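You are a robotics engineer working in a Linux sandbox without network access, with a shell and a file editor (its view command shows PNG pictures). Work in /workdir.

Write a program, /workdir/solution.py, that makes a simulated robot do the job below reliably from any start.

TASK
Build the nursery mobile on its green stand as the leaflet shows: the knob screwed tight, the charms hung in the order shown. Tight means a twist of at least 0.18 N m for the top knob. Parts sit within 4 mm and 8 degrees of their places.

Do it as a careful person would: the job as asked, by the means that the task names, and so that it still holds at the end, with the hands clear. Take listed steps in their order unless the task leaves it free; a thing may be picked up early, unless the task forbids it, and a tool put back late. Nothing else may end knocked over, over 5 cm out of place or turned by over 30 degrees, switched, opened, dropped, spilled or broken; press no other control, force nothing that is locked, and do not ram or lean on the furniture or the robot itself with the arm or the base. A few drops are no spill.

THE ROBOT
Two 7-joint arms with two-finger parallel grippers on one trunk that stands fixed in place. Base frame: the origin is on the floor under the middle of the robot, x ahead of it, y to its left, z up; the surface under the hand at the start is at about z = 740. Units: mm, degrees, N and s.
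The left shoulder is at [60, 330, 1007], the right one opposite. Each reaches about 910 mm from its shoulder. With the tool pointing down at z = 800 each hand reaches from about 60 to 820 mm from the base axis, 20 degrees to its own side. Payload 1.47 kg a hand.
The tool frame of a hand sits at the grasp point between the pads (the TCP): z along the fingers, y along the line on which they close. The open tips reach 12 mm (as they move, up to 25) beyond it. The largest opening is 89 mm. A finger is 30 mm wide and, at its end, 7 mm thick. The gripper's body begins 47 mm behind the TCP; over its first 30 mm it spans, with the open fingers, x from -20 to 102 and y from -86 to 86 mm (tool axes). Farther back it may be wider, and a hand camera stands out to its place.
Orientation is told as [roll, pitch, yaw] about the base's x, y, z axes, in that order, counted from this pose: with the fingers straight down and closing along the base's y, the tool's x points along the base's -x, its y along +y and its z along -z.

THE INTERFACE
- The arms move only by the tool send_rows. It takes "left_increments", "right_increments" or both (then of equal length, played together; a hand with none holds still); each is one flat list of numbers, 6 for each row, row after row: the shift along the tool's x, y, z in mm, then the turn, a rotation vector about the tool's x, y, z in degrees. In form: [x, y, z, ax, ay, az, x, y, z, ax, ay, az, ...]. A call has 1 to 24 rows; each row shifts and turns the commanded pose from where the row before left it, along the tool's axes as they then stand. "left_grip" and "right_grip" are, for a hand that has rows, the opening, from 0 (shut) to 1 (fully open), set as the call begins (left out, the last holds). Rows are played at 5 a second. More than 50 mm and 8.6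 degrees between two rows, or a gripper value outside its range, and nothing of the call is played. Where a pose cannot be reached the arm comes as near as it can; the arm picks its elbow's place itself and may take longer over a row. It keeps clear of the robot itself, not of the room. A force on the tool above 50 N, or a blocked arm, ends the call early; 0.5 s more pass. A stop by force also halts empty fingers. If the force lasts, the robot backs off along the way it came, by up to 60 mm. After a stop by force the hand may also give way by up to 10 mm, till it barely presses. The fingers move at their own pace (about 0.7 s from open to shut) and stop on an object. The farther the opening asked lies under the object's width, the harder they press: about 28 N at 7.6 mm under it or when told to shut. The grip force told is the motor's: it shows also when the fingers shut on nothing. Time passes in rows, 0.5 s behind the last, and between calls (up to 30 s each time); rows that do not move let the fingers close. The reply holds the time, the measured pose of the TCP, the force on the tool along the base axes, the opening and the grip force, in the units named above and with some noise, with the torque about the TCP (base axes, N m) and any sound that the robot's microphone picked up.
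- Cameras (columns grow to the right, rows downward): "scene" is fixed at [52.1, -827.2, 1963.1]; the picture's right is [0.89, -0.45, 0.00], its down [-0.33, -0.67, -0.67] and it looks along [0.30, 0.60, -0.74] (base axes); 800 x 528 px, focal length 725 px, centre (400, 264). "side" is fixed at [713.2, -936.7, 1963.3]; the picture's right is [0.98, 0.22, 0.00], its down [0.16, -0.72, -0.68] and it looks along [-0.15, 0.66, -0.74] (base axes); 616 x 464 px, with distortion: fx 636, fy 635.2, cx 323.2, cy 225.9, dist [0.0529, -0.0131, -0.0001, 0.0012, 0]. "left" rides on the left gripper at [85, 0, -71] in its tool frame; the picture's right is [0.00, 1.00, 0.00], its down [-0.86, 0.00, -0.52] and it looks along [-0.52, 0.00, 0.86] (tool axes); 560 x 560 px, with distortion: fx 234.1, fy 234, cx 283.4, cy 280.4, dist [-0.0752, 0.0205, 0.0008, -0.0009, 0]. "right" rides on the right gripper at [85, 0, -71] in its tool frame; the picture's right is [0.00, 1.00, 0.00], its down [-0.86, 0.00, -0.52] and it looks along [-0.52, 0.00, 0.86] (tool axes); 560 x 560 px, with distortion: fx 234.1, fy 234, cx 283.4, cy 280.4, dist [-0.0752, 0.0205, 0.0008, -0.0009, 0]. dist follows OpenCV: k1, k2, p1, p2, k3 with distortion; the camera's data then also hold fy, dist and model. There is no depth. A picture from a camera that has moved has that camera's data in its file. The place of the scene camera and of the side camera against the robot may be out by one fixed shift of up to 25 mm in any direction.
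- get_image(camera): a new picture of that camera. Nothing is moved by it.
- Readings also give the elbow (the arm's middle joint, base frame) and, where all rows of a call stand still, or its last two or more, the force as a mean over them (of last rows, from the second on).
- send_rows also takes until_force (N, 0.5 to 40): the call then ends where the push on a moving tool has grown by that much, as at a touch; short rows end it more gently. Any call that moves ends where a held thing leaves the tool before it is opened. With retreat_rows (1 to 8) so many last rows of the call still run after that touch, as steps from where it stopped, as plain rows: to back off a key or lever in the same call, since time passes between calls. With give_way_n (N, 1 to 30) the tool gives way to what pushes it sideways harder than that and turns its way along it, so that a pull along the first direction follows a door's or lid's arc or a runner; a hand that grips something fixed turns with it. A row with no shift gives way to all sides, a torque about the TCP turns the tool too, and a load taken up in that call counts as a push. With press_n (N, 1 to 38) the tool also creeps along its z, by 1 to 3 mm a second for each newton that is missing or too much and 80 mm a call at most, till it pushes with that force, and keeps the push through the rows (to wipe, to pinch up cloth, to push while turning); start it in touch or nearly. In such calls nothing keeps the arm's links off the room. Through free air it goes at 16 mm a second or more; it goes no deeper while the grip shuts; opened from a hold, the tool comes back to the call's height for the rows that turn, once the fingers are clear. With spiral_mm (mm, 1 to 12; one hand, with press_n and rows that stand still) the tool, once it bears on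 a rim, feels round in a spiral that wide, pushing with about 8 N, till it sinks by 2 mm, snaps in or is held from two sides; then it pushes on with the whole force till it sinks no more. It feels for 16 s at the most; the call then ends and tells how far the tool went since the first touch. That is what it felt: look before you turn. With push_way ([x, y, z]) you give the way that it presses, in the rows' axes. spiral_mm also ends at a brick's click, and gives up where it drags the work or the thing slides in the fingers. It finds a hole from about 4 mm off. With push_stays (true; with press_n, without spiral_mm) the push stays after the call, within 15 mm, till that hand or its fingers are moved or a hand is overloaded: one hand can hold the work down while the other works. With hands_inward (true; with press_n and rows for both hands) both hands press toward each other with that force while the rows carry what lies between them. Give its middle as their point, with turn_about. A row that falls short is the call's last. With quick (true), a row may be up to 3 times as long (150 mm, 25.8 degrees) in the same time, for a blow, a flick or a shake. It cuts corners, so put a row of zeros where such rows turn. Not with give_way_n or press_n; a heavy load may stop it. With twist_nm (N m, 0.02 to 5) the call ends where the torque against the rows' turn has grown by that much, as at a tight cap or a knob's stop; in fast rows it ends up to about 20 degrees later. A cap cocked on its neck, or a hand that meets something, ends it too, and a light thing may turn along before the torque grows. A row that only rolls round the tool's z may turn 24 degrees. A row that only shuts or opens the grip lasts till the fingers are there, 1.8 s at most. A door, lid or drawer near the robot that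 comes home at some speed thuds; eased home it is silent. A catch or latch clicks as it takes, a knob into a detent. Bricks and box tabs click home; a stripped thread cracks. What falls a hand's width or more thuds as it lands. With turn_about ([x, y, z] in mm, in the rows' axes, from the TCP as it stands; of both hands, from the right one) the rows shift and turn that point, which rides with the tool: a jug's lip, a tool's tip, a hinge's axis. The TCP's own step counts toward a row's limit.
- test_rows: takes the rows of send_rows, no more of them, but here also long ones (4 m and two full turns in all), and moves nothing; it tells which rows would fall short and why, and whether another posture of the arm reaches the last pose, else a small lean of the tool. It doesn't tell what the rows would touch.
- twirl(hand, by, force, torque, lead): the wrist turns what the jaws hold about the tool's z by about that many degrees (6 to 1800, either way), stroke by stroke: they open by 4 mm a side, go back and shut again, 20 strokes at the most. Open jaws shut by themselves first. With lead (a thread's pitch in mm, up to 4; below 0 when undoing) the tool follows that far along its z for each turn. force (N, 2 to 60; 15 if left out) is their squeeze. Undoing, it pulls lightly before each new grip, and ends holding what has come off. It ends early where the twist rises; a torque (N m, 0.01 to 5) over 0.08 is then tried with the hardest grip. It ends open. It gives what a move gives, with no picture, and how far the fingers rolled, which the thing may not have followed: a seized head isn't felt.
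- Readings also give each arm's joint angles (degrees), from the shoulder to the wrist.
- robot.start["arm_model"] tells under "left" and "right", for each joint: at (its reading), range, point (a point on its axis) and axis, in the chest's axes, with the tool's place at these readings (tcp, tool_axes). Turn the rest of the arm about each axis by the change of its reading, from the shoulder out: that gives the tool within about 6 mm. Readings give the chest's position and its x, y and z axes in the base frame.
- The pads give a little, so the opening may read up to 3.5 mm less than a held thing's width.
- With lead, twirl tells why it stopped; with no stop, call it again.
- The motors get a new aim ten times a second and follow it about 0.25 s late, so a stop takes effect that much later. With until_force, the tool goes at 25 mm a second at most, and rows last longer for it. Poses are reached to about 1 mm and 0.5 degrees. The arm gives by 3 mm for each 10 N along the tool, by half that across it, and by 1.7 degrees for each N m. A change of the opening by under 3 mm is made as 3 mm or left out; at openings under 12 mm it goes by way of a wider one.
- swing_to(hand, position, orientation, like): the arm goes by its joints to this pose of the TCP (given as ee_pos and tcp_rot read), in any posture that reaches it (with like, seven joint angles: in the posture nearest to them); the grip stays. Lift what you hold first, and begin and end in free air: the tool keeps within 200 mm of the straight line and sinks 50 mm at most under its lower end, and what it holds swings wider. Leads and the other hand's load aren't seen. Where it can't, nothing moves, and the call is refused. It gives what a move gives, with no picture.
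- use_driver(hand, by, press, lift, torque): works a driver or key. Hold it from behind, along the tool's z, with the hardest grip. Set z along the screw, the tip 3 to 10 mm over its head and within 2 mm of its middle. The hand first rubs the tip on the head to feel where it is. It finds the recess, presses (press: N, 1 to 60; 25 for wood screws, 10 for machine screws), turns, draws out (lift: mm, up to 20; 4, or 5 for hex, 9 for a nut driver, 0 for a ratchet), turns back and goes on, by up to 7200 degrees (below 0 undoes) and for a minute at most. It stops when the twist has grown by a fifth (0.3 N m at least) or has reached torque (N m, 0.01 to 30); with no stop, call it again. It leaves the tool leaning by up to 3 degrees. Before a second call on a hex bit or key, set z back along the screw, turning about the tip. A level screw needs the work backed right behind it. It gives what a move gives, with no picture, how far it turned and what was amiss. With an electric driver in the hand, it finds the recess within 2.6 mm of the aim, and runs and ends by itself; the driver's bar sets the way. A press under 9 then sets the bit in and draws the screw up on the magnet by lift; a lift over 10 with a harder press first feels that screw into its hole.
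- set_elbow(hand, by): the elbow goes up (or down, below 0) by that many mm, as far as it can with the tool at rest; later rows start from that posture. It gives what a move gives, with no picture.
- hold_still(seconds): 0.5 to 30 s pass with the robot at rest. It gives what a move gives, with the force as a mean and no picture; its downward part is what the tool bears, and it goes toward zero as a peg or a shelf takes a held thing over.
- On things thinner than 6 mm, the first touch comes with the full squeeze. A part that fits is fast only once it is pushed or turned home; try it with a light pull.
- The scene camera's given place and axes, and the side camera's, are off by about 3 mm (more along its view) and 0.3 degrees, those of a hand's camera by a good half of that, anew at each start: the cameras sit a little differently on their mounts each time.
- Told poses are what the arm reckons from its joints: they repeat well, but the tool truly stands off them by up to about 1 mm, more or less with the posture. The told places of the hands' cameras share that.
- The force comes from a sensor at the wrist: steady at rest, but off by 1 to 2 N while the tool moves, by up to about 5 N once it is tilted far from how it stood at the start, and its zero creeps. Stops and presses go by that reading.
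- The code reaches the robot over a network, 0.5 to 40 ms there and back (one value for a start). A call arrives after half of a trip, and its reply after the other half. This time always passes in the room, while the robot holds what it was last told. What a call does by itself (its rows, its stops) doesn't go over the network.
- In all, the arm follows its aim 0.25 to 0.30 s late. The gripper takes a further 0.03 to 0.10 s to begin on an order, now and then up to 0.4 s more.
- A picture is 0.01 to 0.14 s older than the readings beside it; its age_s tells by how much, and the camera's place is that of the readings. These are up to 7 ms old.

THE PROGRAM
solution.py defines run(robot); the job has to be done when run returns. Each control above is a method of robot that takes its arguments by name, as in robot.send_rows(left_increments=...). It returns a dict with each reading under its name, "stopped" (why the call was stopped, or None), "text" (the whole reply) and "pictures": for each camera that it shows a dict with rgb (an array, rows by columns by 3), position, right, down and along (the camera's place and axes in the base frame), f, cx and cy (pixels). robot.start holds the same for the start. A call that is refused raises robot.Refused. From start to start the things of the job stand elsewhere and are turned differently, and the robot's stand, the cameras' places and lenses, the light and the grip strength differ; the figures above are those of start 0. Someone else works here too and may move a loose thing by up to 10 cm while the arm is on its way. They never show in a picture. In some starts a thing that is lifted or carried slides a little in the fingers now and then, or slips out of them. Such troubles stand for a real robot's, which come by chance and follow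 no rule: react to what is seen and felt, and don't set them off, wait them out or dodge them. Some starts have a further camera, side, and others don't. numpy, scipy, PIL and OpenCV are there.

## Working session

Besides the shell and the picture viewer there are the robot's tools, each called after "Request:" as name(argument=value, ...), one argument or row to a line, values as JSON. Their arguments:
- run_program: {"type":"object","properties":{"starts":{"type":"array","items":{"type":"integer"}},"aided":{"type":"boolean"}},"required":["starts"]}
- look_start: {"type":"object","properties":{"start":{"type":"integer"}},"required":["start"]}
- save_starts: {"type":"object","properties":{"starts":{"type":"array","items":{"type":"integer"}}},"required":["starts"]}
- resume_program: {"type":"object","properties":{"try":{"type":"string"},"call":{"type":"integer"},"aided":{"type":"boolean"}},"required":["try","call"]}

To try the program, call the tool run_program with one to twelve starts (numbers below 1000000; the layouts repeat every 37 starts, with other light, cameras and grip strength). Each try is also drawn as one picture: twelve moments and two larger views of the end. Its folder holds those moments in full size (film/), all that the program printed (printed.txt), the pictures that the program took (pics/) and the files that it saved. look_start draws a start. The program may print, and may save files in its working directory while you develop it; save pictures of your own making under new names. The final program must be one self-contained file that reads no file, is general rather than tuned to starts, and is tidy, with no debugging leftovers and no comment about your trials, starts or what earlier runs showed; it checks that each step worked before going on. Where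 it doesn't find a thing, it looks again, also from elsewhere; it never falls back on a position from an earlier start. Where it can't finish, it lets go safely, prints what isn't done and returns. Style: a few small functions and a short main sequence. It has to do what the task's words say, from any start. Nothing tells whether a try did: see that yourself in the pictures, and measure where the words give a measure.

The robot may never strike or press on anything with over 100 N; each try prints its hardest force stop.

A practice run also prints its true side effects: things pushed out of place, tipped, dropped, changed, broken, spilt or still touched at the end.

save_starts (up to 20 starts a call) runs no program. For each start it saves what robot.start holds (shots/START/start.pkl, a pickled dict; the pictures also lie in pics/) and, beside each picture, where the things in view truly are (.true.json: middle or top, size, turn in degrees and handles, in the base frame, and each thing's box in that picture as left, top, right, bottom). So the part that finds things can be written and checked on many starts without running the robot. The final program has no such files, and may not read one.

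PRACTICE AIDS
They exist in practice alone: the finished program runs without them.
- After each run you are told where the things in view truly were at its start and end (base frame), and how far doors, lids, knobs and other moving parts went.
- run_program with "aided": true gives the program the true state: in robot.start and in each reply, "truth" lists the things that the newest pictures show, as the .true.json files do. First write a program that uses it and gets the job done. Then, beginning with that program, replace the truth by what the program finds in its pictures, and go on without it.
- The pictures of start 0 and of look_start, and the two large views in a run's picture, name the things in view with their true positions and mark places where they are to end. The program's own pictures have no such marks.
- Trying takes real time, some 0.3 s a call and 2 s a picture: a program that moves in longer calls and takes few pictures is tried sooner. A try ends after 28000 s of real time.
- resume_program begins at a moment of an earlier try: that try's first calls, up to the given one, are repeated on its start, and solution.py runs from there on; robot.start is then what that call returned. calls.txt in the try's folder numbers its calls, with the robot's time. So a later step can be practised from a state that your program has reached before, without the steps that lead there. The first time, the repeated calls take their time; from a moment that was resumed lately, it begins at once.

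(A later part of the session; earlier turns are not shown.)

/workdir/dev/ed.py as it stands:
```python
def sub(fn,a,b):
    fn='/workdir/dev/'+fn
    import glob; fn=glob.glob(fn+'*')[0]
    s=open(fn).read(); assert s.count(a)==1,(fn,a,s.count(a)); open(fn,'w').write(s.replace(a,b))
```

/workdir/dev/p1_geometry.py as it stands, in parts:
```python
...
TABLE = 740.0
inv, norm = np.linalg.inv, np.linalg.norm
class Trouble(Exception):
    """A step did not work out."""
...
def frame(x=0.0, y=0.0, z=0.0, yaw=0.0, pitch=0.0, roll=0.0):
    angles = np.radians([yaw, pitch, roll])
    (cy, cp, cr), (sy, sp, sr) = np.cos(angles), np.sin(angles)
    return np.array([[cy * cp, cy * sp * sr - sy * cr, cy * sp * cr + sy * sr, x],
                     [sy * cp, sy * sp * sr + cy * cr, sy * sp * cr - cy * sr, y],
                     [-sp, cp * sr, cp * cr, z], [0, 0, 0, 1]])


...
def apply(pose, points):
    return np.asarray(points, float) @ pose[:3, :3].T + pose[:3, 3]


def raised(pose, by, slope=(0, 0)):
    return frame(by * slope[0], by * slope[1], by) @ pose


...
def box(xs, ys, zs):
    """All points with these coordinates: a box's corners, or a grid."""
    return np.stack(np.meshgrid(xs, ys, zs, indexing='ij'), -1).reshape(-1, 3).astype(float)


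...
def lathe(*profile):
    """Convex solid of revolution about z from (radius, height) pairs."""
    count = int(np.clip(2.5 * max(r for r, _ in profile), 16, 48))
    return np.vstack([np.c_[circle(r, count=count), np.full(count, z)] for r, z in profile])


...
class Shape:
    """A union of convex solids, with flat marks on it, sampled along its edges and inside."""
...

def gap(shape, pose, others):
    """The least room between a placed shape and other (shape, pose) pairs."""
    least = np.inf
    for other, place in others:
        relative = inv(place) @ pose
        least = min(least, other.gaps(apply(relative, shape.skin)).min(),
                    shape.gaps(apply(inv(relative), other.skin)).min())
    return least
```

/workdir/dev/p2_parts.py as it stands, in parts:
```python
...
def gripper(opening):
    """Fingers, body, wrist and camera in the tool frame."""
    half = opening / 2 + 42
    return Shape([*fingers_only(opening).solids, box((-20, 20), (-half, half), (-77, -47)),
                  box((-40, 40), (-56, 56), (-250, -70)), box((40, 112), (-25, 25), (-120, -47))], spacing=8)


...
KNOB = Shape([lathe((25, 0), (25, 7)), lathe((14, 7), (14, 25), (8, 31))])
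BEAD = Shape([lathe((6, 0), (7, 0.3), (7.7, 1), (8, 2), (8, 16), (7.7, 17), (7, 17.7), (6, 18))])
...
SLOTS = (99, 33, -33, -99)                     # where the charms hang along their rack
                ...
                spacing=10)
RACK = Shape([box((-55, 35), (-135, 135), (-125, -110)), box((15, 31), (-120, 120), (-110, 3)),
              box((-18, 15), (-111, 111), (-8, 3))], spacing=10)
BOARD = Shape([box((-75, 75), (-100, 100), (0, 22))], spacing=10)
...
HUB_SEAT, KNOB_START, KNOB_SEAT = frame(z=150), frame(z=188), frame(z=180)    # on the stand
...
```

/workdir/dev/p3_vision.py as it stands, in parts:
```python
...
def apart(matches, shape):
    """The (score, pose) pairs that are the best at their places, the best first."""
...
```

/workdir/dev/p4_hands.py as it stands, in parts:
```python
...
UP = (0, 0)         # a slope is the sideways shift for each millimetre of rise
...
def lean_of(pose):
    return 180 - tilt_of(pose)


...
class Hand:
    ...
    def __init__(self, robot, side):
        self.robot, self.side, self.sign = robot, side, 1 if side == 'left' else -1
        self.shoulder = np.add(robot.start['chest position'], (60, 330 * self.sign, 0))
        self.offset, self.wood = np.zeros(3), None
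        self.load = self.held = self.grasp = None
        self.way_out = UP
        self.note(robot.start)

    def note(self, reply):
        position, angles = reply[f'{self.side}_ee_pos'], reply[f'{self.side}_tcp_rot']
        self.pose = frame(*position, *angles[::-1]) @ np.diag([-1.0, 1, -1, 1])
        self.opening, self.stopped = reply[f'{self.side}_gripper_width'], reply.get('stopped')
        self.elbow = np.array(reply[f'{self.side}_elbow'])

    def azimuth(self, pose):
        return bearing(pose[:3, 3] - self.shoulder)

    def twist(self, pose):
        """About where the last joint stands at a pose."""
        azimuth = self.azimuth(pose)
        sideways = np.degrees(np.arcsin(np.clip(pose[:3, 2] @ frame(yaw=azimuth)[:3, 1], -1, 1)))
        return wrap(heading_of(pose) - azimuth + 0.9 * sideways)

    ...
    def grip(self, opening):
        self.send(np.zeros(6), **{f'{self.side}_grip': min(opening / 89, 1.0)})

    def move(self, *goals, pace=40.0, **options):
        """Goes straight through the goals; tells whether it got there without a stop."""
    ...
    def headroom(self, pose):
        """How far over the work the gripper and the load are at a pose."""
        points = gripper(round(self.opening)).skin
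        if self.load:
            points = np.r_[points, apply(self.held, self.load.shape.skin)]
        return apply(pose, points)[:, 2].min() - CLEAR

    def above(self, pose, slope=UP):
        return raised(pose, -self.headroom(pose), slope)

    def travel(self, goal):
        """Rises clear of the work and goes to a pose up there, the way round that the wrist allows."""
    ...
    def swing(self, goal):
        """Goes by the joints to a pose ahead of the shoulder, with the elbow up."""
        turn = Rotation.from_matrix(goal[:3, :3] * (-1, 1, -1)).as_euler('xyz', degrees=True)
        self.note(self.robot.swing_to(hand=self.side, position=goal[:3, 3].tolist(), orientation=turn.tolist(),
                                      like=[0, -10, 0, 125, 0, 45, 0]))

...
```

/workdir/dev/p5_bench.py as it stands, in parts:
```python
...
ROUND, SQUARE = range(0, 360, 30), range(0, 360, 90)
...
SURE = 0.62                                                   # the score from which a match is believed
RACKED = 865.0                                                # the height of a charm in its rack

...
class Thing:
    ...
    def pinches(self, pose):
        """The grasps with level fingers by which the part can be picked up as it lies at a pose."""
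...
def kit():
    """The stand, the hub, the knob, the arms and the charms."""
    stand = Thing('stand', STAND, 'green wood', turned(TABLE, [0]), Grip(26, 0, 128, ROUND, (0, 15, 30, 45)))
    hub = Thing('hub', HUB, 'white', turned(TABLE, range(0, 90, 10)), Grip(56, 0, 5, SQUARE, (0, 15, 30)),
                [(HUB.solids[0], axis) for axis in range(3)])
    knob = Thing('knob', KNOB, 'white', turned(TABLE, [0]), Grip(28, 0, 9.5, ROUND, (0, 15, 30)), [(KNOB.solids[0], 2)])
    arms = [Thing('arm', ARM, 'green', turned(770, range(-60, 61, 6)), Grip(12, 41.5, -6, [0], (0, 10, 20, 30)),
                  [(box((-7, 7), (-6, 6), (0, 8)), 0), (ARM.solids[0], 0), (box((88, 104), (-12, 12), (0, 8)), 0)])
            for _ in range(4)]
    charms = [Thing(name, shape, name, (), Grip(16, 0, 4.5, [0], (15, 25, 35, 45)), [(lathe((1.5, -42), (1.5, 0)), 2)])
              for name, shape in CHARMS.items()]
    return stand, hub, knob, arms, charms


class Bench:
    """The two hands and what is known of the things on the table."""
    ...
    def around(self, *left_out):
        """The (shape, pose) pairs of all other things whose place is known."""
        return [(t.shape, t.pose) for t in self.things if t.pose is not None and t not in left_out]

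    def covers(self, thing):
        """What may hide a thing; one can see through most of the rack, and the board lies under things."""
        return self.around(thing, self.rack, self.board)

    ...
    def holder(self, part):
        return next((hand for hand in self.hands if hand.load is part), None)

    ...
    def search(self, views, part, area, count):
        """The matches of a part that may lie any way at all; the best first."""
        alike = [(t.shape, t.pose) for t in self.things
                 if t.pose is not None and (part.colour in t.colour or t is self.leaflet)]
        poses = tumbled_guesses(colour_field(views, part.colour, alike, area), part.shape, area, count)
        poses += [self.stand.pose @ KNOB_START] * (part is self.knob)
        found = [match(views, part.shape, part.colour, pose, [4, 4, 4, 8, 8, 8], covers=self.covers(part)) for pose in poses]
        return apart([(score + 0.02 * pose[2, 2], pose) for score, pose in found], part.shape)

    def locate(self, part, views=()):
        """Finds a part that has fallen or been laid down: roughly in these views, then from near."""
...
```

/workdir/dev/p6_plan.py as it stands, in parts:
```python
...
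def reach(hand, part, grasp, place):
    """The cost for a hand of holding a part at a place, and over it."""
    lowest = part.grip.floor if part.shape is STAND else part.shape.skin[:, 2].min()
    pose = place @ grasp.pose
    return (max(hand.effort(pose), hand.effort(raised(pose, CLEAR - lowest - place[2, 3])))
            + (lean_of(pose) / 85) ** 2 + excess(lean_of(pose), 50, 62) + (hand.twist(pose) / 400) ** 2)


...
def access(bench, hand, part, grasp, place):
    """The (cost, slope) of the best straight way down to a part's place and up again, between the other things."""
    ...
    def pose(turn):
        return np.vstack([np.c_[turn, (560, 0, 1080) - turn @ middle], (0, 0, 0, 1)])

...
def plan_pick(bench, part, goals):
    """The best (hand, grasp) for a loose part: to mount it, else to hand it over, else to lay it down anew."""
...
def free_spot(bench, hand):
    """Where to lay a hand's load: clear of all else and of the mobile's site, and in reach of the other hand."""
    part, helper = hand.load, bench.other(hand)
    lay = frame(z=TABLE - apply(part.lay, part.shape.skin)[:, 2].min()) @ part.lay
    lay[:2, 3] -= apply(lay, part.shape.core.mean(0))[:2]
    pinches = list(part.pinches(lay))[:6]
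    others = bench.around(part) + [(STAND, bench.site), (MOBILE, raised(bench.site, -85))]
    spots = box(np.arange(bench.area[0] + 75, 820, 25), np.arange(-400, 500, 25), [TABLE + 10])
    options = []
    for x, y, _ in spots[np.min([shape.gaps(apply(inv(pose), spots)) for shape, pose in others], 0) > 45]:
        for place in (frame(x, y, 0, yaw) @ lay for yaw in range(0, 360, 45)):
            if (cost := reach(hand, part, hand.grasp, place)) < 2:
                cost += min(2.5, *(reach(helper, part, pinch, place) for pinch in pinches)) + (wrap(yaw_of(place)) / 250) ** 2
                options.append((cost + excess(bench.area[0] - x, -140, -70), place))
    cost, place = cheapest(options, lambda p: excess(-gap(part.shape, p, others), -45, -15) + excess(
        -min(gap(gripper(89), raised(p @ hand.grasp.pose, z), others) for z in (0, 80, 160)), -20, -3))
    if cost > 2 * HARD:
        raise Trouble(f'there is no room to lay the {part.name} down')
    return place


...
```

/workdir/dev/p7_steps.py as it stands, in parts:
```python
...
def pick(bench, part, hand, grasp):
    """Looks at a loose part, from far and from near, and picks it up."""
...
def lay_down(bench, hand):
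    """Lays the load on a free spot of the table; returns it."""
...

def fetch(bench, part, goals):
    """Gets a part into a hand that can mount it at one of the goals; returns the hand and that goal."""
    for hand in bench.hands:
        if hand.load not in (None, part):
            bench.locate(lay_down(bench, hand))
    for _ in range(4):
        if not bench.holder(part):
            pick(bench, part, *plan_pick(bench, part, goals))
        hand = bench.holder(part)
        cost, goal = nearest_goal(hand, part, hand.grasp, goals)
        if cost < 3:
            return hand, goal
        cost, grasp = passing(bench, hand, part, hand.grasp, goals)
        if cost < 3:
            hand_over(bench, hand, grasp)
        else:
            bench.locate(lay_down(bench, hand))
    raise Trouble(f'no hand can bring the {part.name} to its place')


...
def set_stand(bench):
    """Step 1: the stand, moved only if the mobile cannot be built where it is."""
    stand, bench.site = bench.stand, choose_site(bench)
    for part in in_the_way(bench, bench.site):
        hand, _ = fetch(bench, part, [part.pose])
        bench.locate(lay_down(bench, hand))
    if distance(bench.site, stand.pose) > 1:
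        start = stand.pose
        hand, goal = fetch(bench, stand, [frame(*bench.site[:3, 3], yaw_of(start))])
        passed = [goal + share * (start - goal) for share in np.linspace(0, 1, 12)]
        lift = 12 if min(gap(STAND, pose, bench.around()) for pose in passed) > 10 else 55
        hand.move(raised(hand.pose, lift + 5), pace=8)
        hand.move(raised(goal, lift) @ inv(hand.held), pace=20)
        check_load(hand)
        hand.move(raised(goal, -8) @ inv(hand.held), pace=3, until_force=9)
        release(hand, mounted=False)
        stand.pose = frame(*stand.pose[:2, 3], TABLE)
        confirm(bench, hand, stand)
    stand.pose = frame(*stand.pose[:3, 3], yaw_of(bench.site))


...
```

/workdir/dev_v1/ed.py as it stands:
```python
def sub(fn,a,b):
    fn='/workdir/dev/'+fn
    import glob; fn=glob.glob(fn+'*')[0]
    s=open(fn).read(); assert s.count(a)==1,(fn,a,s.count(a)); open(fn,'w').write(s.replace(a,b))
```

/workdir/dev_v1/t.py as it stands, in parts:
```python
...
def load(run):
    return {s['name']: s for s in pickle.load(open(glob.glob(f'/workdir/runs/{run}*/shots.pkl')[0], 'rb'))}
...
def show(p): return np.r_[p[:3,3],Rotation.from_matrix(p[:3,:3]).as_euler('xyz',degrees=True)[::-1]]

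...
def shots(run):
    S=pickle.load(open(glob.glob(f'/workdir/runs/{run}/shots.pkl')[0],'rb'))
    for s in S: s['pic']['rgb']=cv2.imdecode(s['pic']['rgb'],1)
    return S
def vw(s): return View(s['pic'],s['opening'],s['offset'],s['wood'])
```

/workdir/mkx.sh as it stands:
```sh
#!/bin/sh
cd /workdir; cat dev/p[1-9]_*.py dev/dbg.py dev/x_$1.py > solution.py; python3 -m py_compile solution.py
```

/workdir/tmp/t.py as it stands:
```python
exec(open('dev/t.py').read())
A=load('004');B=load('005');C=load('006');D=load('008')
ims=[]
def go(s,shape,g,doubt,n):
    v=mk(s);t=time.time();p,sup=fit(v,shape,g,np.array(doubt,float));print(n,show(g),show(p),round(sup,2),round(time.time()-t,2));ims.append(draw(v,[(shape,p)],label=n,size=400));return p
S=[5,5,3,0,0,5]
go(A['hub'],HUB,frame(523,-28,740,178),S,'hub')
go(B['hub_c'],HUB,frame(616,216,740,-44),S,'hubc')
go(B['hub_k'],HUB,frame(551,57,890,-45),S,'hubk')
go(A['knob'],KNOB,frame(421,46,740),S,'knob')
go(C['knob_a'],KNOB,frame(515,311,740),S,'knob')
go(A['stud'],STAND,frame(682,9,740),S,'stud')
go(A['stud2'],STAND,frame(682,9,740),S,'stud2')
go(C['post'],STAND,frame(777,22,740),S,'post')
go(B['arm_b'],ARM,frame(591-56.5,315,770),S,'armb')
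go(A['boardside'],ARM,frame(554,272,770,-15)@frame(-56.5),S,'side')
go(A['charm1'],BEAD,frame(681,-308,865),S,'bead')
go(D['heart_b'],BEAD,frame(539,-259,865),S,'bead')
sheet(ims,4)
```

View /workdir/tmp/a.png

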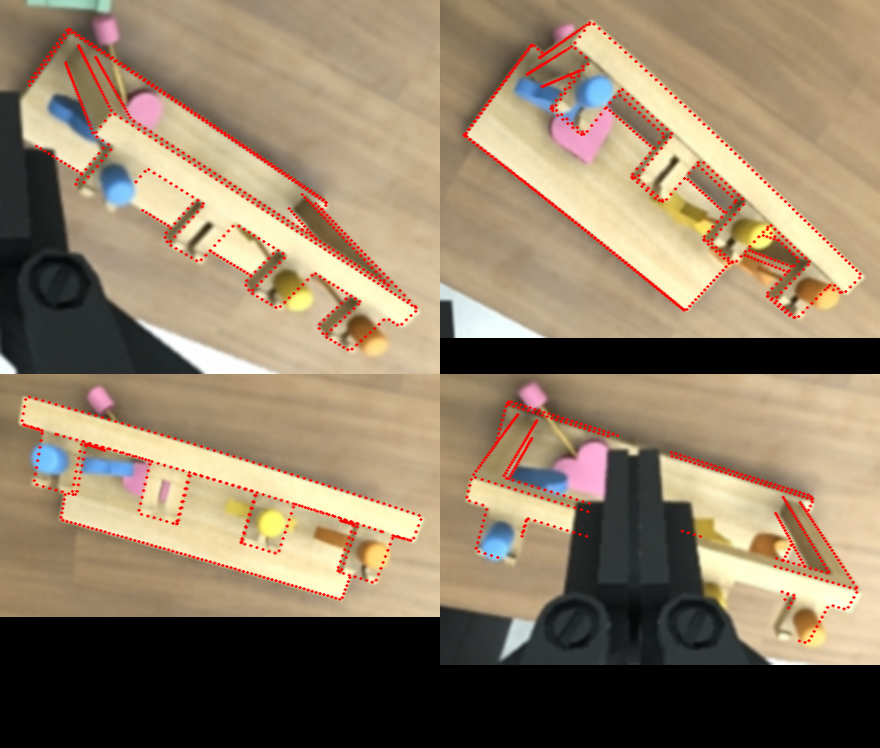

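```bash
cd /workdir && cat > tmp/e1.py <<'E'
exec(open('/workdir/dev/ed.py').read())
sub('p2','''RACK = Shape([box((-55, 35), (-135, 135), (-125, -110)), box((15, 31), (-120, 120), (-110, 3)),
              box((-18, 15), (-111, 111), (-8, 3))], spacing=10)''','''RACK = Shape([box((-54, 36), (-135, 135), (-125, -113)), box((15, 31), (-124, 124), (-10, 0)),
              *(box((15, 31), (108 * s, 124 * s), (-113, -10)) for s in (-1, 1)),
              *(box((-17, 15), (y - 12, y + 12), (-8, 0)) for y in SLOTS)], spacing=8)''')
sub('p1','''def gap(shape, pose, others):''','''def laid(shape, turn, spot):
    """The pose of a shape, so turned, that lies on the table with its middle over a spot."""
    return frame(*(spot[:2] - apply(turn, shape.core.mean(0))[:2]), TABLE - apply(turn, shape.skin)[:, 2].min()) @ turn


def gap(shape, pose, others):''')
sub('p4','''        self.elbow = np.array(reply[f'{self.side}_elbow'])''','''        self.elbow, self.joints = reply[f'{self.side}_elbow'], reply[f'{self.side}_joint angles']''')
sub('p4','''        self.way_out = UP
        middle = (self.pose + goal) / 2''','''        self.way_out = UP
        if abs(self.joints[2]) > 50 and lean_of(self.pose) < 55:    # a wound-up shoulder would throw the elbow outward
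            self.move(raised(self.pose, max(0, 55 - self.headroom(self.pose))))
            self.swing(self.pose)
        middle = (self.pose + goal) / 2''')
sub('p4','''        """Goes by the joints to a pose ahead of the shoulder, with the elbow up."""
        turn = Rotation.from_matrix(goal[:3, :3] * (-1, 1, -1)).as_euler('xyz', degrees=True)
        self.note(self.robot.swing_to(hand=self.side, position=goal[:3, 3].tolist(), orientation=turn.tolist(),
                                      like=[0, -10, 0, 125, 0, 45, 0]))''','''        """Goes by the joints to a pose, with the elbow up."""
        turn = Rotation.from_matrix(goal[:3, :3] * (-1, 1, -1)).as_euler('xyz', degrees=True)
        like = [-self.sign * self.azimuth(goal), -10, 0, 125, 0, 45, self.sign * self.twist(goal)]
        self.note(self.robot.swing_to(hand=self.side, position=goal[:3, 3].tolist(), orientation=turn.tolist(), like=like))''')
sub('p5','''RACKED = 865.0 ''','''KNOB_RESTS = [frame(), frame(pitch=180), *(frame(yaw=yaw, pitch=121) for yaw in ROUND)]
RACKED = 865.0 ''')
sub('p5','''(15, 25, 35, 45)), [(lathe((1.5, -42), (1.5, 0)), 2)])
''','''(15, 25, 35, 45)),
                    [(lathe((1.5, -42), (1.5, 0)), 2), (BEAD.solids[0], 2)])
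''')
sub('p5','''        """What may hide a thing; one can see through most of the rack, and the board lies under things."""
        return self.around(thing, self.rack, self.board)''','''        """What may hide a thing; the board only lies under things."""
        return self.around(thing, self.board)''')
sub('p5','''        poses += [self.stand.pose @ KNOB_START] * (part is self.knob)
''','''        if part is self.knob and poses:
            spot = apply(poses[0], KNOB.core.mean(0))
            poses += [self.stand.pose @ KNOB_START, *(laid(KNOB, turn, spot) for turn in KNOB_RESTS)]
''')
sub('p6','''    lay = frame(z=TABLE - apply(part.lay, part.shape.skin)[:, 2].min()) @ part.lay
    lay[:2, 3] -= apply(lay, part.shape.core.mean(0))[:2]
''','''    lay = laid(part.shape, part.lay, np.zeros(2))
''')
sub('p7','''def fetch(bench, part, goals):
    """Gets a part into a hand that can mount it at one of the goals; returns the hand and that goal."""
    for hand in bench.hands:
        if hand.load not in (None, part):
            bench.locate(lay_down(bench, hand))
    for _ in range(4):
        if not bench.holder(part):
            pick(bench, part, *plan_pick(bench, part, goals))
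        hand = bench.holder(part)
''','''def take(bench, part, goals):
    """Gets a part into a hand, with nothing in the other one; returns the hand."""
    for hand in bench.hands:
        if hand.load not in (None, part):
            bench.locate(lay_down(bench, hand))
    if not bench.holder(part):
        pick(bench, part, *plan_pick(bench, part, goals))
    return bench.holder(part)


def fetch(bench, part, goals):
    """Gets a part into a hand that can mount it at one of the goals; returns the hand and that goal."""
    for _ in range(4):
        hand = take(bench, part, goals)
''')
sub('p7','''        hand, _ = fetch(bench, part, [part.pose])
        bench.locate(lay_down(bench, hand))''','''        bench.locate(lay_down(bench, take(bench, part, [part.pose])))''')
E
python3 tmp/e1.py; cat > tmp/k3.py <<'E'
exec(open('/workdir/dev/t.py').read())
class R: start=pickle.load(open('/workdir/shots/0/start.pkl','rb'))
def bench_at(S,i):
    b=Bench(R)
    for t,(n,p,m) in zip(b.things,S[i]['things']): t.pose,t.mounted=p,m
    b.area=(330,900,-600,650); b.site=b.stand.pose
    return b
if __name__=='__main__':
  for run,idx,name in (('017_start37',[108,109,110,111],'knob'),('017_start49',[16,17,18,19],'knob'),('017_start46',[101,102,103,104],'heart')):
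    S=shots(run); b=bench_at(S,idx[-1]); part=[t for t in b.parts if t.name==name][0]
    p=[p for n,p,m in S[idx[-1]+1]['things'] if n==name][0]
    spot=p[:3,3] if p is not None else np.array([600,-160,750])
    f=b.search([vw(S[i]) for i in idx],part,(spot[0]-250,spot[0]+250,spot[1]-250,spot[1]+250),30)
    print(run,f[0][0],show(f[0][1]))
    if name=='heart':
        part.pose=f[0][1]; part.handled=True
        for g in part.pinches(part.pose):
            print(g.width,show(part.pose@g.pose),[round(reach(h,part,g,part.pose),1) for h in b.hands],access(b,b.right,part,g,part.pose),
             gap(gripper(g.opening),part.pose@g.pose,b.around(part)))
E
python3 tmp/k3.py
```

```text
017_start37 0.9333626452892817 [ 652.95  238.6   747.84 -179.22    0.29  176.91]
017_start49 0.980000102131283 [458.9  120.31 748.52 179.73   0.16 179.92]
017_start46 0.8867902624898681 [ 624.51 -137.01  757.44  -18.67   87.64  -63.24]
3 [ 609.56 -151.75  774.61   44.58    0.    180.  ] [np.float64(46.2), np.float64(0.0)] (np.float64(78.93092178517483), array([0. , 0.8])) -30.023994667002523
3 [ 607.68 -153.6   778.26   44.58  -20.    180.  ] [np.float64(42.8), np.float64(0.1)] (np.float64(60.66427534150569), array([-0.57, -0.57])) -26.38159853023155
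3 [ 605.32 -155.93  778.5    44.58  -40.    180.  ] [np.float64(37.9), np.float64(0.2)] (np.float64(92.30211165049309), array([0. , 0.8])) -39.82427722308927
3 [ 609.56 -151.75  774.61 -135.42    0.   -180.  ] [np.float64(46.2), np.float64(0.8)] (np.float64(80.28968413949883), array([-0. , -0.8])) -30.023994667002356
3 [ 611.44 -149.9   778.26 -135.42  -20.   -180.  ] [np.float64(50.2), np.float64(18.0)] (np.float64(38.28702234521592), array([-0. , -0.8])) -18.334134288857257
3 [ 613.8  -147.57  778.5  -135.42  -40.    180.  ] [np.float64(51.9), np.float64(56.5)] (np.float64(112.43478016364568), array([-0. , -0.8])) -39.77778597846615
16 [ 630.92 -130.7   775.61   44.58    0.    180.  ] [np.float64(47.9), np.float64(0.2)] (np.float64(36.076479787576545), array([-0. , -0.8])) -19.39220578999314
16 [ 628.94 -132.65  779.23   44.58  -20.    180.  ] [np.float64(42.4), np.float64(0.1)] (np.float64(75.37340860351006), array([ 0.57, -0.57])) -33.56257821592913
16 [ 626.48 -135.08  779.4    44.58  -40.    180.  ] [np.float64(35.7), np.float64(0.2)] (np.float64(85.56534564325119), (0, 0)) -34.16037833280677
16 [ 630.92 -130.7   775.61 -135.42    0.   -180.  ] [np.float64(47.9), np.float64(1.0)] (np.float64(57.32617848118777), (0, 0)) -19.71314911740205
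16 [ 632.91 -128.74  779.23 -135.42  -20.   -180.  ] [np.float64(54.1), np.float64(31.3)] (np.float64(39.84009174325046), array([-0.57, -0.57])) -23.700617893497757
16 [ 635.37 -126.31  779.4  -135.42  -40.    180.  ] [np.float64(57.7), np.float64(72.8)] (np.float64(117.26739311815375), (0, 0)) -31.037528413753904
```

```bash
cd /workdir && for d in runs/014_start{8,11,12,14,16,17} runs/017_start46; do echo $d; grep -B4 -m1 "slipped" $d/log.txt | grep -E "send_rows|grip|refit" | tail -2 | sed -E 's/F \[[^]]*\]//; s/J \[[^]]*\]//' | cut -c1-170; done; grep -B6 -A3 SOUND runs/013_start0/log.txt | sed -E 's/F \[[^]]*\]//; s/J \[[^]]*\]//' | cut -c1-150 | head -12
```

```text
runs/014_start8
 299.3 c179   refit #34 knob score 0.92 sup 0.92 [448.3 219.9 740.   -0.2   0.   -0. ] d [ 0.2  0.1  0.  -0.   0.  -0. ]
 306.5 c183     send_rows right {} [446.  216.8 965.8]  w 0.0  stopped in row 8 (right hand): the held thing left the tool; the commanded pose is now the
runs/014_start11
 277.4 c173   refit #37 arm score 0.89 sup 0.89 [665.5 390.6 770.    7.2   0.    0. ] d [-0.9  0.2 -0.  -0.   0.   0. ]
 284.1 c178     send_rows left {} [707.  396.2 883.4]  w 0.0  stopped in row 5 (left hand): the held thing left the tool; the commanded pose is now the 
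runs/014_start12
 177.1 c116   refit #24 arm score 0.87 sup 0.87 [534.  414.7 770.    0.1   0.    0. ] d [-0.1 -0.3 -0.   0.2  0.   0. ]
 189.4 c125     send_rows left {} [ 566.8  123.5 1000.4]  w 0.0  stopped in row 9 (left hand): the held thing left the tool; the commanded pose is now the 
runs/014_start14
 258.3 c155   refit #33 arm score 0.94 sup 0.94 [640.6 484.5 770.   -3.    0.    0. ] d [ 0.1 -0.1  0.   0.1  0.   0. ]
 270.1 c161     send_rows left {} [ 579.7  210.  1002. ]  w 0.0  stopped in row 9 (left hand): the held thing left the tool; the commanded pose is now the 
runs/014_start16
 543.4 c283   refit #50 moon score 0.95 sup 0.95 [ 567.  -438.9  865.     2.4    0.    -0. ] d [ 0.4  0.6 -0.   0.   0.   0. ]
 554.5 c293     send_rows right {} [ 526.2 -440.7  983.4]  w 0.0  stopped in row 4 (right hand): the held thing left the tool; the commanded pose is now the
runs/014_start17
 124.2 c67   refit #20 hub score 1.00 sup 1.00 [540.9 383.4 740.   33.1   0.    0. ] d [-0.2 -0.5  0.  -0.2  0.  -0. ]
 134.2 c75     send_rows left {} [540.  383.7 930.1]  w 0.0  stopped in row 7 (left hand): the held thing left the tool; the commanded pose is now the 
runs/017_start46
 447.6 c276   grip left w 28.1 of 28 at [491.3 316.7 774.5  -1.9   0.1 180. ] slope [0 0]
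 451.2 c278     send_rows left {} [549.2 205.4 998.6]  w 0.0  stopped in row 4 (left hand): the held thing left the tool; the commanded pose is now the 
 191.3 c117     set_elbow left {'hand': 'left', 'by': 200} [ 619.6   69.4 1090.7]  w 29.5  
 197.8 c121  stock stand [484  -1 740  -3] hub [484  -1 890  13] knob [655 258 740  -1] arm [455 452 770 -12] arm [ 468   -7  911 -167] arm [444 403 7
 197.8 c121  plan arm [444.5 402.7 770.  -11.7] left lean 0 twist -20 -> 46
 211.2 c124   refit #29 arm score 0.71 sup 0.71 [444.7 402.7 770.  -11.9   0.    0. ] d [ 0.2 -0.  -0.  -0.2  0.   0. ]
 218.7 c127   refit #30 arm score 0.89 sup 0.89 [443.6 402.8 770.  -11.6   0.    0. ] d [-1.1 -0.1 -0.   0.3  0.   0. ]
 227.2 c132     send_rows left {} [ 471.4  192.6 1000.9]  w 0.0  stopped in row 7 (left hand): the held thing left the tool; the commanded pose is now
 227.2 c132     SOUND ['heard: thud']
 229.9 c134   refit #31 hub score 0.90 sup 0.90 [484.    0.1 890.   11.7  -2.7   1.7] d [ 0.   1.4 -0.1 -1.  -2.8 -0.8]
 233.6 c136 TROUBLE #31 ('the arm is not in the fingers',) ['build', 'fit_arm', 'seat', 'check_load'] last match 0.90
 259.6 c154  stock stand [484  -2 740   0] hub [484  -2 890   9] knob [655 258 740   2] arm [455 451 770 -12] arm [ 467   -6  911 -171] arm [400 172 7
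```

```bash
cd /workdir && for d in runs/01[34]_start*; do f=$(grep -m1 -oE "front [0-9.]+" $d/log.txt); r=$(grep -m1 -oE "rack \[[^]]*\]" $d/log.txt); s=$(grep -m1 -oE "site \[[^]]*\]" $d/log.txt); echo "$f $r $s"; done | sed -E 's/ +/ /g' | paste - - | head -12
```

```text
 rack [ 645 -254 865 -32] 	 rack [ 511 -268 865 26] 
 rack [ 536 -280 865 27] 	 rack [ 666 -335 865 -30] 
 rack [ 511 -296 865 -5] 	 rack [ 596 -189 865 -7] 
 rack [ 608 -254 865 1] 	 rack [ 561 -245 865 12] 
 rack [ 608 -271 865 22] 	 rack [ 681 -359 865 -18] 
 rack [ 633 -270 865 -15] 	 rack [ 715 -272 865 18] 
 rack [ 518 -133 865 18] 	 rack [ 563 -340 865 2] 
 rack [ 596 -241 865 -17] 	 rack [ 595 -211 865 21] 
 rack [ 684 -367 865 19] 	 rack [ 561 -247 865 12] 
 rack [ 552 -392 865 28] 	 rack [ 565 -244 865 -7] 
```

```bash
cd /workdir && grep -hE "site" runs/017_start*/log.txt | cut -c1-100 | uniq -f2 | head -5; grep -h -m1 site runs/014_start1*/log.txt | cut -c1-100; cat tmp/reg.py | head -30; cat tmp/pl.py | head -30
```

```text
  31.0 c22  site [483.1   0.9 740.    9.1] cost 0.7 front 355.0
 134.3 c62  site [483.6   1.4 740.    9.2] cost 1.9 front 355.0
  30.2 c22  site [621.2  60.8 740.   21.4] cost 1.3 front 400.0
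  29.5 c22  site [549.1  60.3 740.   18.1] cost 2.1 front 350.0
 128.7 c66  site [470.2   8.4 740.    8.9] cost 1.9 front 355.0
# regression of the survey stage on stored first surveys
exec(open('/workdir/dev/t.py').read())
class R: pass
from multiprocessing import Pool
cv2.setNumThreads(1)
def job(run):
    S=shots(run); n=int(run.split('start')[1])
    r=R(); r.start=pickle.load(open(f'shots/0/start.pkl','rb'))
    b=Bench(r); k=next(i for i,s in enumerate(S) if s['side']=='right' and s['wood'] is not None)
    V=[vw(s) for s in S[k:k+6]]; b.survey=lambda: V
    def no(*a): raise Trouble('locate '+a[0].name)
    b.locate=no
    try: b.take_stock()
    except Trouble as e: return f'{run} {e}'
    return f'{run[4:]} ok'
if __name__=='__main__':
    print(*Pool(2).map(job,[d.split('/')[1] for d in sorted(glob.glob('runs/01[34]_*'))]),sep='; ')
exec(open('/workdir/dev/t.py').read())
ST=pickle.load(open('tmp/stock.pkl','rb'))
class R: pass
ims=[]
for n,(poses,area) in ST.items():
    t0=time.time()
    r=R(); r.start=pickle.load(open(f'shots/{n}/start.pkl','rb'))
    b=Bench(r); b.area=area
    for t,p in zip([b.stand,b.hub,b.knob,*b.arms,*b.charms,b.leaflet,b.rack,b.board,b.wall],poses): t.pose=p
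    here=frame(*b.stand.pose[:3,3],b.left.azimuth(b.stand.pose)+47)
    s=choose_site(b)
    im=np.full((260,180,3),255,np.uint8)
    def px(p): return np.c_[(p[:,0]-280)/4.0,(620-p[:,1])/4.0].astype(np.int32)
    def dr(shape,pose,c):
        for so in shape.solids: cv2.polylines(im,[cv2.convexHull(px(apply(pose,so)))],True,c)
    for t in b.things: dr(t.shape,t.pose,(0,0,0))
    cv2.line(im,(int((area[0]-280)/4),0),(int((area[0]-280)/4),260),(150,150,150))
    dr(STAND,s,(255,0,0))
    for so in sockets(s@HUB_SEAT): dr(ARM,so,(255,0,0))
    cv2.putText(im,'%d %.1f>%.1f'%(n,site_cost(b,here),site_cost(b,s)),(2,255),0,0.45,(0,0,255),1); ims.append(im)
    print(n,'%.0f mm %.1fs'%(distance(s,here),time.time()-t0),*[p.name for p in in_the_way(b,s)],end='; ')
sheet(ims,9)
```

```bash
cd /workdir && cat > tmp/e2.py <<'E'
exec(open('/workdir/dev/ed.py').read())
sub('p5','''        return apart([(score + 0.02 * pose[2, 2], pose) for score, pose in found], part.shape)''',
'''        return apart([(score + 0.02 * pose[2, 2], pose) for score, pose in found
                      if apply(pose, part.shape.skin)[:, 2].min() > TABLE - 5], part.shape)''')
E
python3 tmp/e2.py; python3 tmp/k3.py | head -3; python3 tmp/reg.py; cat > dev/x_fix.py <<'E'

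ATTEMPTS = 12
_fetch = fetch; _done = set(); _rng = np.random.default_rng()
_P = dict(arm=0.0, knob=0.7, hub=0.0, heart=0.8, moon=0.8, cloud=0.8, star=0.8, stand=0)
def fetch(bench, part, goals):
    try:
        hand, goal = _fetch(bench, part, goals)
    except Trouble as e:
        if part in bench.charms and 'can get at' in str(e):
            bench.charms.remove(part); bench.parts.remove(part)
        raise
    if part not in _done:
        _done.add(part)
        if _rng.random() < _P[part.name]:
            p0 = hand.above(hand.pose, hand.way_out); p1 = hand.above(goal @ inv(hand.held)); share = _rng.uniform(0, 1)
            if _rng.random() < 0.5 and part is not bench.knob:
                hand.move(hand.pose + (0.3 + 0.7 * share) * (p0 - hand.pose))
            else:
                p = p1.copy() if share > .5 else p0.copy(); p[:2, 3] = p0[:2, 3] + 0.9 * share * (p1 - p0)[:2, 3]
                p[0, 3] = max(p[0, 3], bench.area[0] + 110)
                if part is bench.knob: p = raised(p, 15) @ frame(pitch=_rng.uniform(20, 45))
                hand.travel(p)
            part.last_seen = hand.pose[:3, 3]; hand.load = None; hand.grip(60); hand.grip(0)
            raise Trouble(f'FIXTURE {part.name} at {part.last_seen.round()}')
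    return hand, goal
E
./mkx.sh fix
```

```text
017_start37 0.8297479270763648 [653.05 238.84 739.94  -0.27  -0.4    0.03]
017_start49 0.8706289071820863 [458.92 120.28 740.81  -0.44   0.06  -0.06]
017_start46 0.8867902624898681 [ 624.51 -137.01  757.44  -18.67   87.64  -63.24]
start0 ok; start1 ok; start2 ok; start3 ok; start4 ok; start5 ok; start6 ok; start7 ok; start10 ok; start11 ok; start12 ok; start14 ok; start15 ok; start16 ok; start17 ok; start18 ok; start19 ok; start7 ok; start8 ok; start9 ok
```

Request:
run_program(
  starts=[38,39,40,41,42,43],
  aided=true,
)

```text
start 38: the program ran to its end; ended at 1216 s after 686 calls; force stops 0; side effects: none; picture: runs/018_start38/film.png
truly, at the start (base frame, mm): mobile stand middle [697.0, 12.0, 835.0], turned 97.0 degrees; mobile hub middle [485.0, 7.0, 751.0], turned -52.0 degrees; mobile arm middle [593.0, 300.0, 766.0], turned -4.0 degrees; mobile arm middle [589.0, 251.0, 766.0], turned -4.0 degrees; mobile arm middle [586.0, 201.0, 766.0], turned -4.0 degrees; mobile arm middle [582.0, 151.0, 766.0], turned -4.0 degrees; star charm middle [526.0, -297.0, 828.0], turned -64.0 degrees; cloud charm middle [469.0, -177.0, 832.0], turned -64.0 degrees; moon charm middle [554.0, -356.0, 827.0], turned -64.0 degrees; heart charm middle [497.0, -237.0, 827.0], turned -64.0 degrees; top knob middle [426.0, 240.0, 756.0], turned 24.0 degrees; charm stand middle [502.0, -271.0, 804.0], turned -154.0 degrees; parts board middle [589.0, 226.0, 755.0], turned -94.0 degrees
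truly, at the end (base frame, mm): mobile stand middle [544.0, 85.0, 853.0], turned 118.0 degrees; mobile hub middle [542.0, 63.0, 916.0], turned -59.0 degrees; mobile arm middle [608.0, 95.0, 934.0], turned 29.0 degrees; mobile arm middle [478.0, 26.0, 907.0], turned -153.0 degrees; mobile arm middle [506.0, 123.0, 942.0], turned 120.0 degrees; mobile arm middle [579.0, 0.0, 900.0], turned -59.0 degrees; star charm middle [526.0, -297.0, 828.0], turned -64.0 degrees; cloud charm middle [469.0, -177.0, 832.0], turned -64.0 degrees; moon charm middle [554.0, -356.0, 827.0], turned -64.0 degrees; heart charm middle [497.0, -237.0, 827.0], turned -64.0 degrees; top knob middle [542.0, 50.0, 955.0], turned 101.0 degrees; charm stand middle [502.0, -271.0, 804.0], turned -154.0 degrees
the left hand met something at the arm
the arm is not where it should be
FIXTURE knob at [ 499.  150. 1017.]
the thread of the knob has not caught
the knob has slipped out of the fingers
the hub is not where it should be
the stand is not to be seen
the knob is not to be seen
the stand is not to be seen
the knob is not to be seen
the stand is not to be seen
the knob is not to be seen
not done: the knob is not in its place
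not done: the heart is not in its place
not done: the moon is not in its place
not done: the cloud is not in its place
not done: the star is not in its place
not done: the knob is not tight

start 39: the program ran to its end; ended at 1071 s after 574 calls; force stops 0; side effects: mobile heart on the floor; picture: runs/018_start39/film.png
truly, at the start (base frame, mm): mobile stand middle [731.0, -43.0, 835.0], turned 87.0 degrees; mobile hub middle [533.0, 97.0, 751.0], turned -97.0 degrees; mobile arm middle [461.0, 379.0, 766.0], turned 18.0 degrees; mobile arm middle [477.0, 331.0, 766.0], turned 18.0 degrees; mobile arm middle [493.0, 284.0, 766.0], turned 18.0 degrees; mobile arm middle [509.0, 236.0, 766.0], turned 18.0 degrees; star charm middle [550.0, -309.0, 828.0], turned -64.0 degrees; cloud charm middle [491.0, -191.0, 832.0], turned -64.0 degrees; moon charm middle [579.0, -368.0, 827.0], turned -64.0 degrees; heart charm middle [520.0, -250.0, 827.0], turned -64.0 degrees; top knob middle [451.0, 531.0, 756.0], turned 55.0 degrees; parts board middle [487.0, 308.0, 755.0], turned -72.0 degrees; charm stand middle [526.0, -284.0, 804.0], turned -154.0 degrees; nursery mobile leaflet middle [814.0, 353.0, 873.0], turned -86.0 degrees
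truly, at the end (base frame, mm): mobile stand middle [440.0, 21.0, 835.0], turned 82.0 degrees; mobile hub middle [439.0, 21.0, 901.0], turned -170.0 degrees; mobile arm middle [426.0, 94.0, 908.0], turned 100.0 degrees; mobile arm middle [513.0, 35.0, 908.0], turned 11.0 degrees; mobile arm middle [366.0, 7.0, 908.0], turned -169.0 degrees; mobile arm middle [453.0, -53.0, 908.0], turned -80.0 degrees; star charm middle [550.0, -309.0, 828.0], turned -64.0 degrees; cloud charm middle [491.0, -191.0, 832.0], turned -64.0 degrees; moon charm middle [579.0, -368.0, 827.0], turned -64.0 degrees; heart charm middle [233.0, -177.0, 7.0], turned -26.0 degrees; top knob middle [440.0, 21.0, 935.0], turned 40.0 degrees; parts board middle [487.0, 308.0, 755.0], turned -72.0 degrees; charm stand middle [526.0, -284.0, 804.0], turned -154.0 degrees
the arm has slipped out of the fingers
FIXTURE knob at [ 465.  472. 1014.]
the thread of the knob has not caught
FIXTURE heart at [ 465. -200. 1090.]
the heart is not to be seen
the heart is not to be seen
the heart is not to be seen
the heart is not to be seen
the heart is not to be seen
the heart is not to be seen
the heart is not to be seen
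the heart is not to be seen
not done: the heart is not in its place
not done: the moon is not in its place
not done: the cloud is not in its place
not done: the star is not in its place

start 40: the program ran to its end; ended at 1114 s after 597 calls; force stops 0; side effects: mobile moon on the floor; picture: runs/018_start40/film.png
truly, at the start (base frame, mm): mobile stand middle [682.0, 9.0, 835.0], turned 64.0 degrees; mobile hub middle [523.0, -28.0, 751.0], turned 178.0 degrees; mobile arm middle [591.0, 418.0, 766.0], turned -15.0 degrees; mobile arm middle [579.0, 369.0, 766.0], turned -15.0 degrees; mobile arm middle [566.0, 321.0, 766.0], turned -15.0 degrees; mobile arm middle [554.0, 272.0, 766.0], turned -15.0 degrees; star charm middle [648.0, -365.0, 828.0], turned -120.0 degrees; cloud charm middle [714.0, -250.0, 832.0], turned -120.0 degrees; moon charm middle [616.0, -422.0, 827.0], turned -120.0 degrees; heart charm middle [681.0, -308.0, 827.0], turned -120.0 degrees; top knob middle [421.0, 46.0, 756.0], turned 135.0 degrees; end knob middle [460.0, -776.0, 761.0], turned 28.0 degrees; knob rest middle [460.0, -810.0, 747.0], turned -90.0 degrees; parts board middle [574.0, 345.0, 755.0], turned -105.0 degrees; ribbon rod middle [575.0, -809.0, 766.0], turned 90.0 degrees
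truly, at the end (base frame, mm): mobile stand middle [515.0, -162.0, 835.0], turned 63.0 degrees; mobile hub middle [515.0, -163.0, 901.0], turned 176.0 degrees; mobile arm middle [520.0, -88.0, 908.0], turned 86.0 degrees; mobile arm middle [589.0, -167.0, 908.0], turned -3.0 degrees; mobile arm middle [440.0, -158.0, 908.0], turned 177.0 degrees; mobile arm middle [509.0, -237.0, 908.0], turned -94.0 degrees; star charm middle [657.0, -367.0, 828.0], turned -101.0 degrees; cloud charm middle [717.0, -250.0, 832.0], turned -117.0 degrees; moon charm middle [474.0, 69.0, 15.0], turned -172.0 degrees; heart charm middle [634.0, -400.0, 759.0], turned 142.0 degrees; top knob middle [515.0, -162.0, 935.0], turned 164.0 degrees
FIXTURE heart at [ 648. -290. 1085.]
the right hand met something at the heart
no hand can get at the heart
FIXTURE moon at [ 511.  -79. 1091.]
the moon is not to be seen
the moon is not to be seen
the moon is not to be seen
the moon is not to be seen
the moon is not to be seen
the moon is not to be seen
the moon is not to be seen
the moon is not to be seen
not done: the moon is not in its place
not done: the cloud is not in its place
not done: the star is not in its place

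start 41: the program ran to its end; ended at 1319 s after 707 calls; force stops 0; side effects: none; picture: runs/018_start41/film.png
truly, at the start (base frame, mm): mobile stand middle [771.0, -148.0, 835.0], turned 59.0 degrees; mobile hub middle [599.0, -93.0, 751.0], turned -59.0 degrees; mobile arm middle [631.0, 396.0, 766.0], turned 8.0 degrees; mobile arm middle [638.0, 347.0, 766.0], turned 8.0 degrees; mobile arm middle [645.0, 297.0, 766.0], turned 8.0 degrees; mobile arm middle [652.0, 248.0, 766.0], turned 8.0 degrees; star charm middle [508.0, -329.0, 828.0], turned -95.0 degrees; cloud charm middle [520.0, -197.0, 832.0], turned -95.0 degrees; moon charm middle [503.0, -394.0, 827.0], turned -95.0 degrees; heart charm middle [514.0, -263.0, 827.0], turned -95.0 degrees; top knob middle [490.0, 323.0, 756.0], turned 77.0 degrees; charm stand middle [501.0, -295.0, 804.0], turned 175.0 degrees
truly, at the end (base frame, mm): mobile stand middle [610.0, 41.0, 835.0], turned 59.0 degrees; mobile hub middle [610.0, 40.0, 901.0], turned -74.0 degrees; mobile arm middle [588.0, 112.0, 908.0], turned 108.0 degrees; mobile arm middle [682.0, 61.0, 908.0], turned 17.0 degrees; mobile arm middle [538.0, 18.0, 908.0], turned -163.0 degrees; mobile arm middle [632.0, -31.0, 908.0], turned -72.0 degrees; star charm middle [645.0, -75.0, 883.0], turned -73.0 degrees; cloud charm middle [726.0, 74.0, 887.0], turned -74.0 degrees; moon charm middle [559.0, -40.0, 747.0], turned 31.0 degrees; heart charm middle [494.0, 5.0, 882.0], turned -73.0 degrees; top knob middle [610.0, 41.0, 935.0], turned 115.0 degrees; charm stand middle [501.0, -295.0, 804.0], turned 175.0 degrees
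the left hand met something at the arm
the arm has not stayed in its place
FIXTURE heart at [ 516. -186. 1091.]
FIXTURE moon at [ 516. -178. 1093.]
no hand can get at the moon
FIXTURE cloud at [ 476. -193. 1079.]

start 42: the program ran to its end; ended at 1347 s after 732 calls; force stops 0; side effects: none; picture: runs/018_start42/film.png
truly, at the start (base frame, mm): mobile stand middle [534.0, 127.0, 835.0], turned -86.0 degrees; mobile hub middle [414.0, 282.0, 751.0], turned 87.0 degrees; mobile arm middle [572.0, 504.0, 766.0], turned -8.0 degrees; mobile arm middle [565.0, 455.0, 766.0], turned -8.0 degrees; mobile arm middle [558.0, 405.0, 766.0], turned -8.0 degrees; mobile arm middle [551.0, 356.0, 766.0], turned -8.0 degrees; star charm middle [592.0, -221.0, 828.0], turned -97.0 degrees; cloud charm middle [609.0, -90.0, 832.0], turned -97.0 degrees; moon charm middle [584.0, -286.0, 827.0], turned -97.0 degrees; heart charm middle [601.0, -156.0, 827.0], turned -97.0 degrees; top knob middle [398.0, 121.0, 756.0], turned -58.0 degrees; charm stand middle [587.0, -187.0, 804.0], turned 173.0 degrees; parts board middle [563.0, 430.0, 755.0], turned -98.0 degrees
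truly, at the end (base frame, mm): mobile stand middle [533.0, 127.0, 835.0], turned -84.0 degrees; mobile hub middle [533.0, 127.0, 901.0], turned 23.0 degrees; mobile arm middle [503.0, 196.0, 908.0], turned 114.0 degrees; mobile arm middle [602.0, 157.0, 908.0], turned 24.0 degrees; mobile arm middle [465.0, 97.0, 908.0], turned -156.0 degrees; mobile arm middle [563.0, 59.0, 908.0], turned -66.0 degrees; star charm middle [581.0, 17.0, 883.0], turned 120.0 degrees; cloud charm middle [643.0, 176.0, 887.0], turned -67.0 degrees; moon charm middle [521.0, -169.0, 747.0], turned 164.0 degrees; heart charm middle [551.0, -39.0, 754.0], turned 160.0 degrees; top knob middle [533.0, 127.0, 935.0], turned -10.0 degrees; end knob middle [460.0, -626.0, 761.0], turned 28.0 degrees
the fingers did not close on the arm
FIXTURE heart at [ 561. -153.  998.]
no hand can get at the heart
FIXTURE moon at [ 544. -282. 1006.]
no hand can get at the moon
FIXTURE cloud at [ 568.  -85. 1056.]
FIXTURE star at [ 555. -212. 1025.]
the arm is not where it should be
the arm is not where it should be
the arm is not where it should be
the arm is not where it should be
the arm is not where it should be

start 43: the program ran to its end; ended at 780 s after 435 calls; force stops 0; side effects: none; picture: runs/018_start43/film.png
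truly, at the start (base frame, mm): mobile stand middle [479.0, 9.0, 835.0], turned -79.0 degrees; mobile hub middle [434.0, 236.0, 751.0], turned 32.0 degrees; mobile arm middle [569.0, 355.0, 766.0], turned 6.0 degrees; mobile arm middle [574.0, 306.0, 766.0], turned 6.0 degrees; mobile arm middle [579.0, 256.0, 766.0], turned 6.0 degrees; mobile arm middle [584.0, 206.0, 766.0], turned 6.0 degrees; star charm middle [608.0, -288.0, 828.0], turned -89.0 degrees; cloud charm middle [606.0, -156.0, 832.0], turned -89.0 degrees; moon charm middle [609.0, -353.0, 827.0], turned -89.0 degrees; heart charm middle [607.0, -222.0, 827.0], turned -89.0 degrees; top knob middle [749.0, 433.0, 756.0], turned 86.0 degrees; charm stand middle [597.0, -255.0, 804.0], turned -179.0 degrees; parts board middle [578.0, 281.0, 755.0], turned -84.0 degrees
truly, at the end (base frame, mm): mobile stand middle [479.0, 9.0, 835.0], turned -79.0 degrees; mobile hub middle [479.0, 9.0, 901.0], turned 11.0 degrees; mobile arm middle [465.0, 82.0, 908.0], turned 101.0 degrees; mobile arm middle [552.0, 25.0, 908.0], turned 13.0 degrees; mobile arm middle [406.0, -6.0, 908.0], turned -168.0 degrees; mobile arm middle [494.0, -64.0, 908.0], turned -78.0 degrees; star charm middle [504.0, -108.0, 883.0], turned -78.0 degrees; cloud charm middle [597.0, 35.0, 887.0], turned -78.0 degrees; moon charm middle [456.0, 129.0, 882.0], turned -78.0 degrees; heart charm middle [361.0, -15.0, 882.0], turned 104.0 degrees; top knob middle [479.0, 9.0, 935.0], turned 114.0 degrees
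FIXTURE heart at [ 569. -223. 1051.]
```

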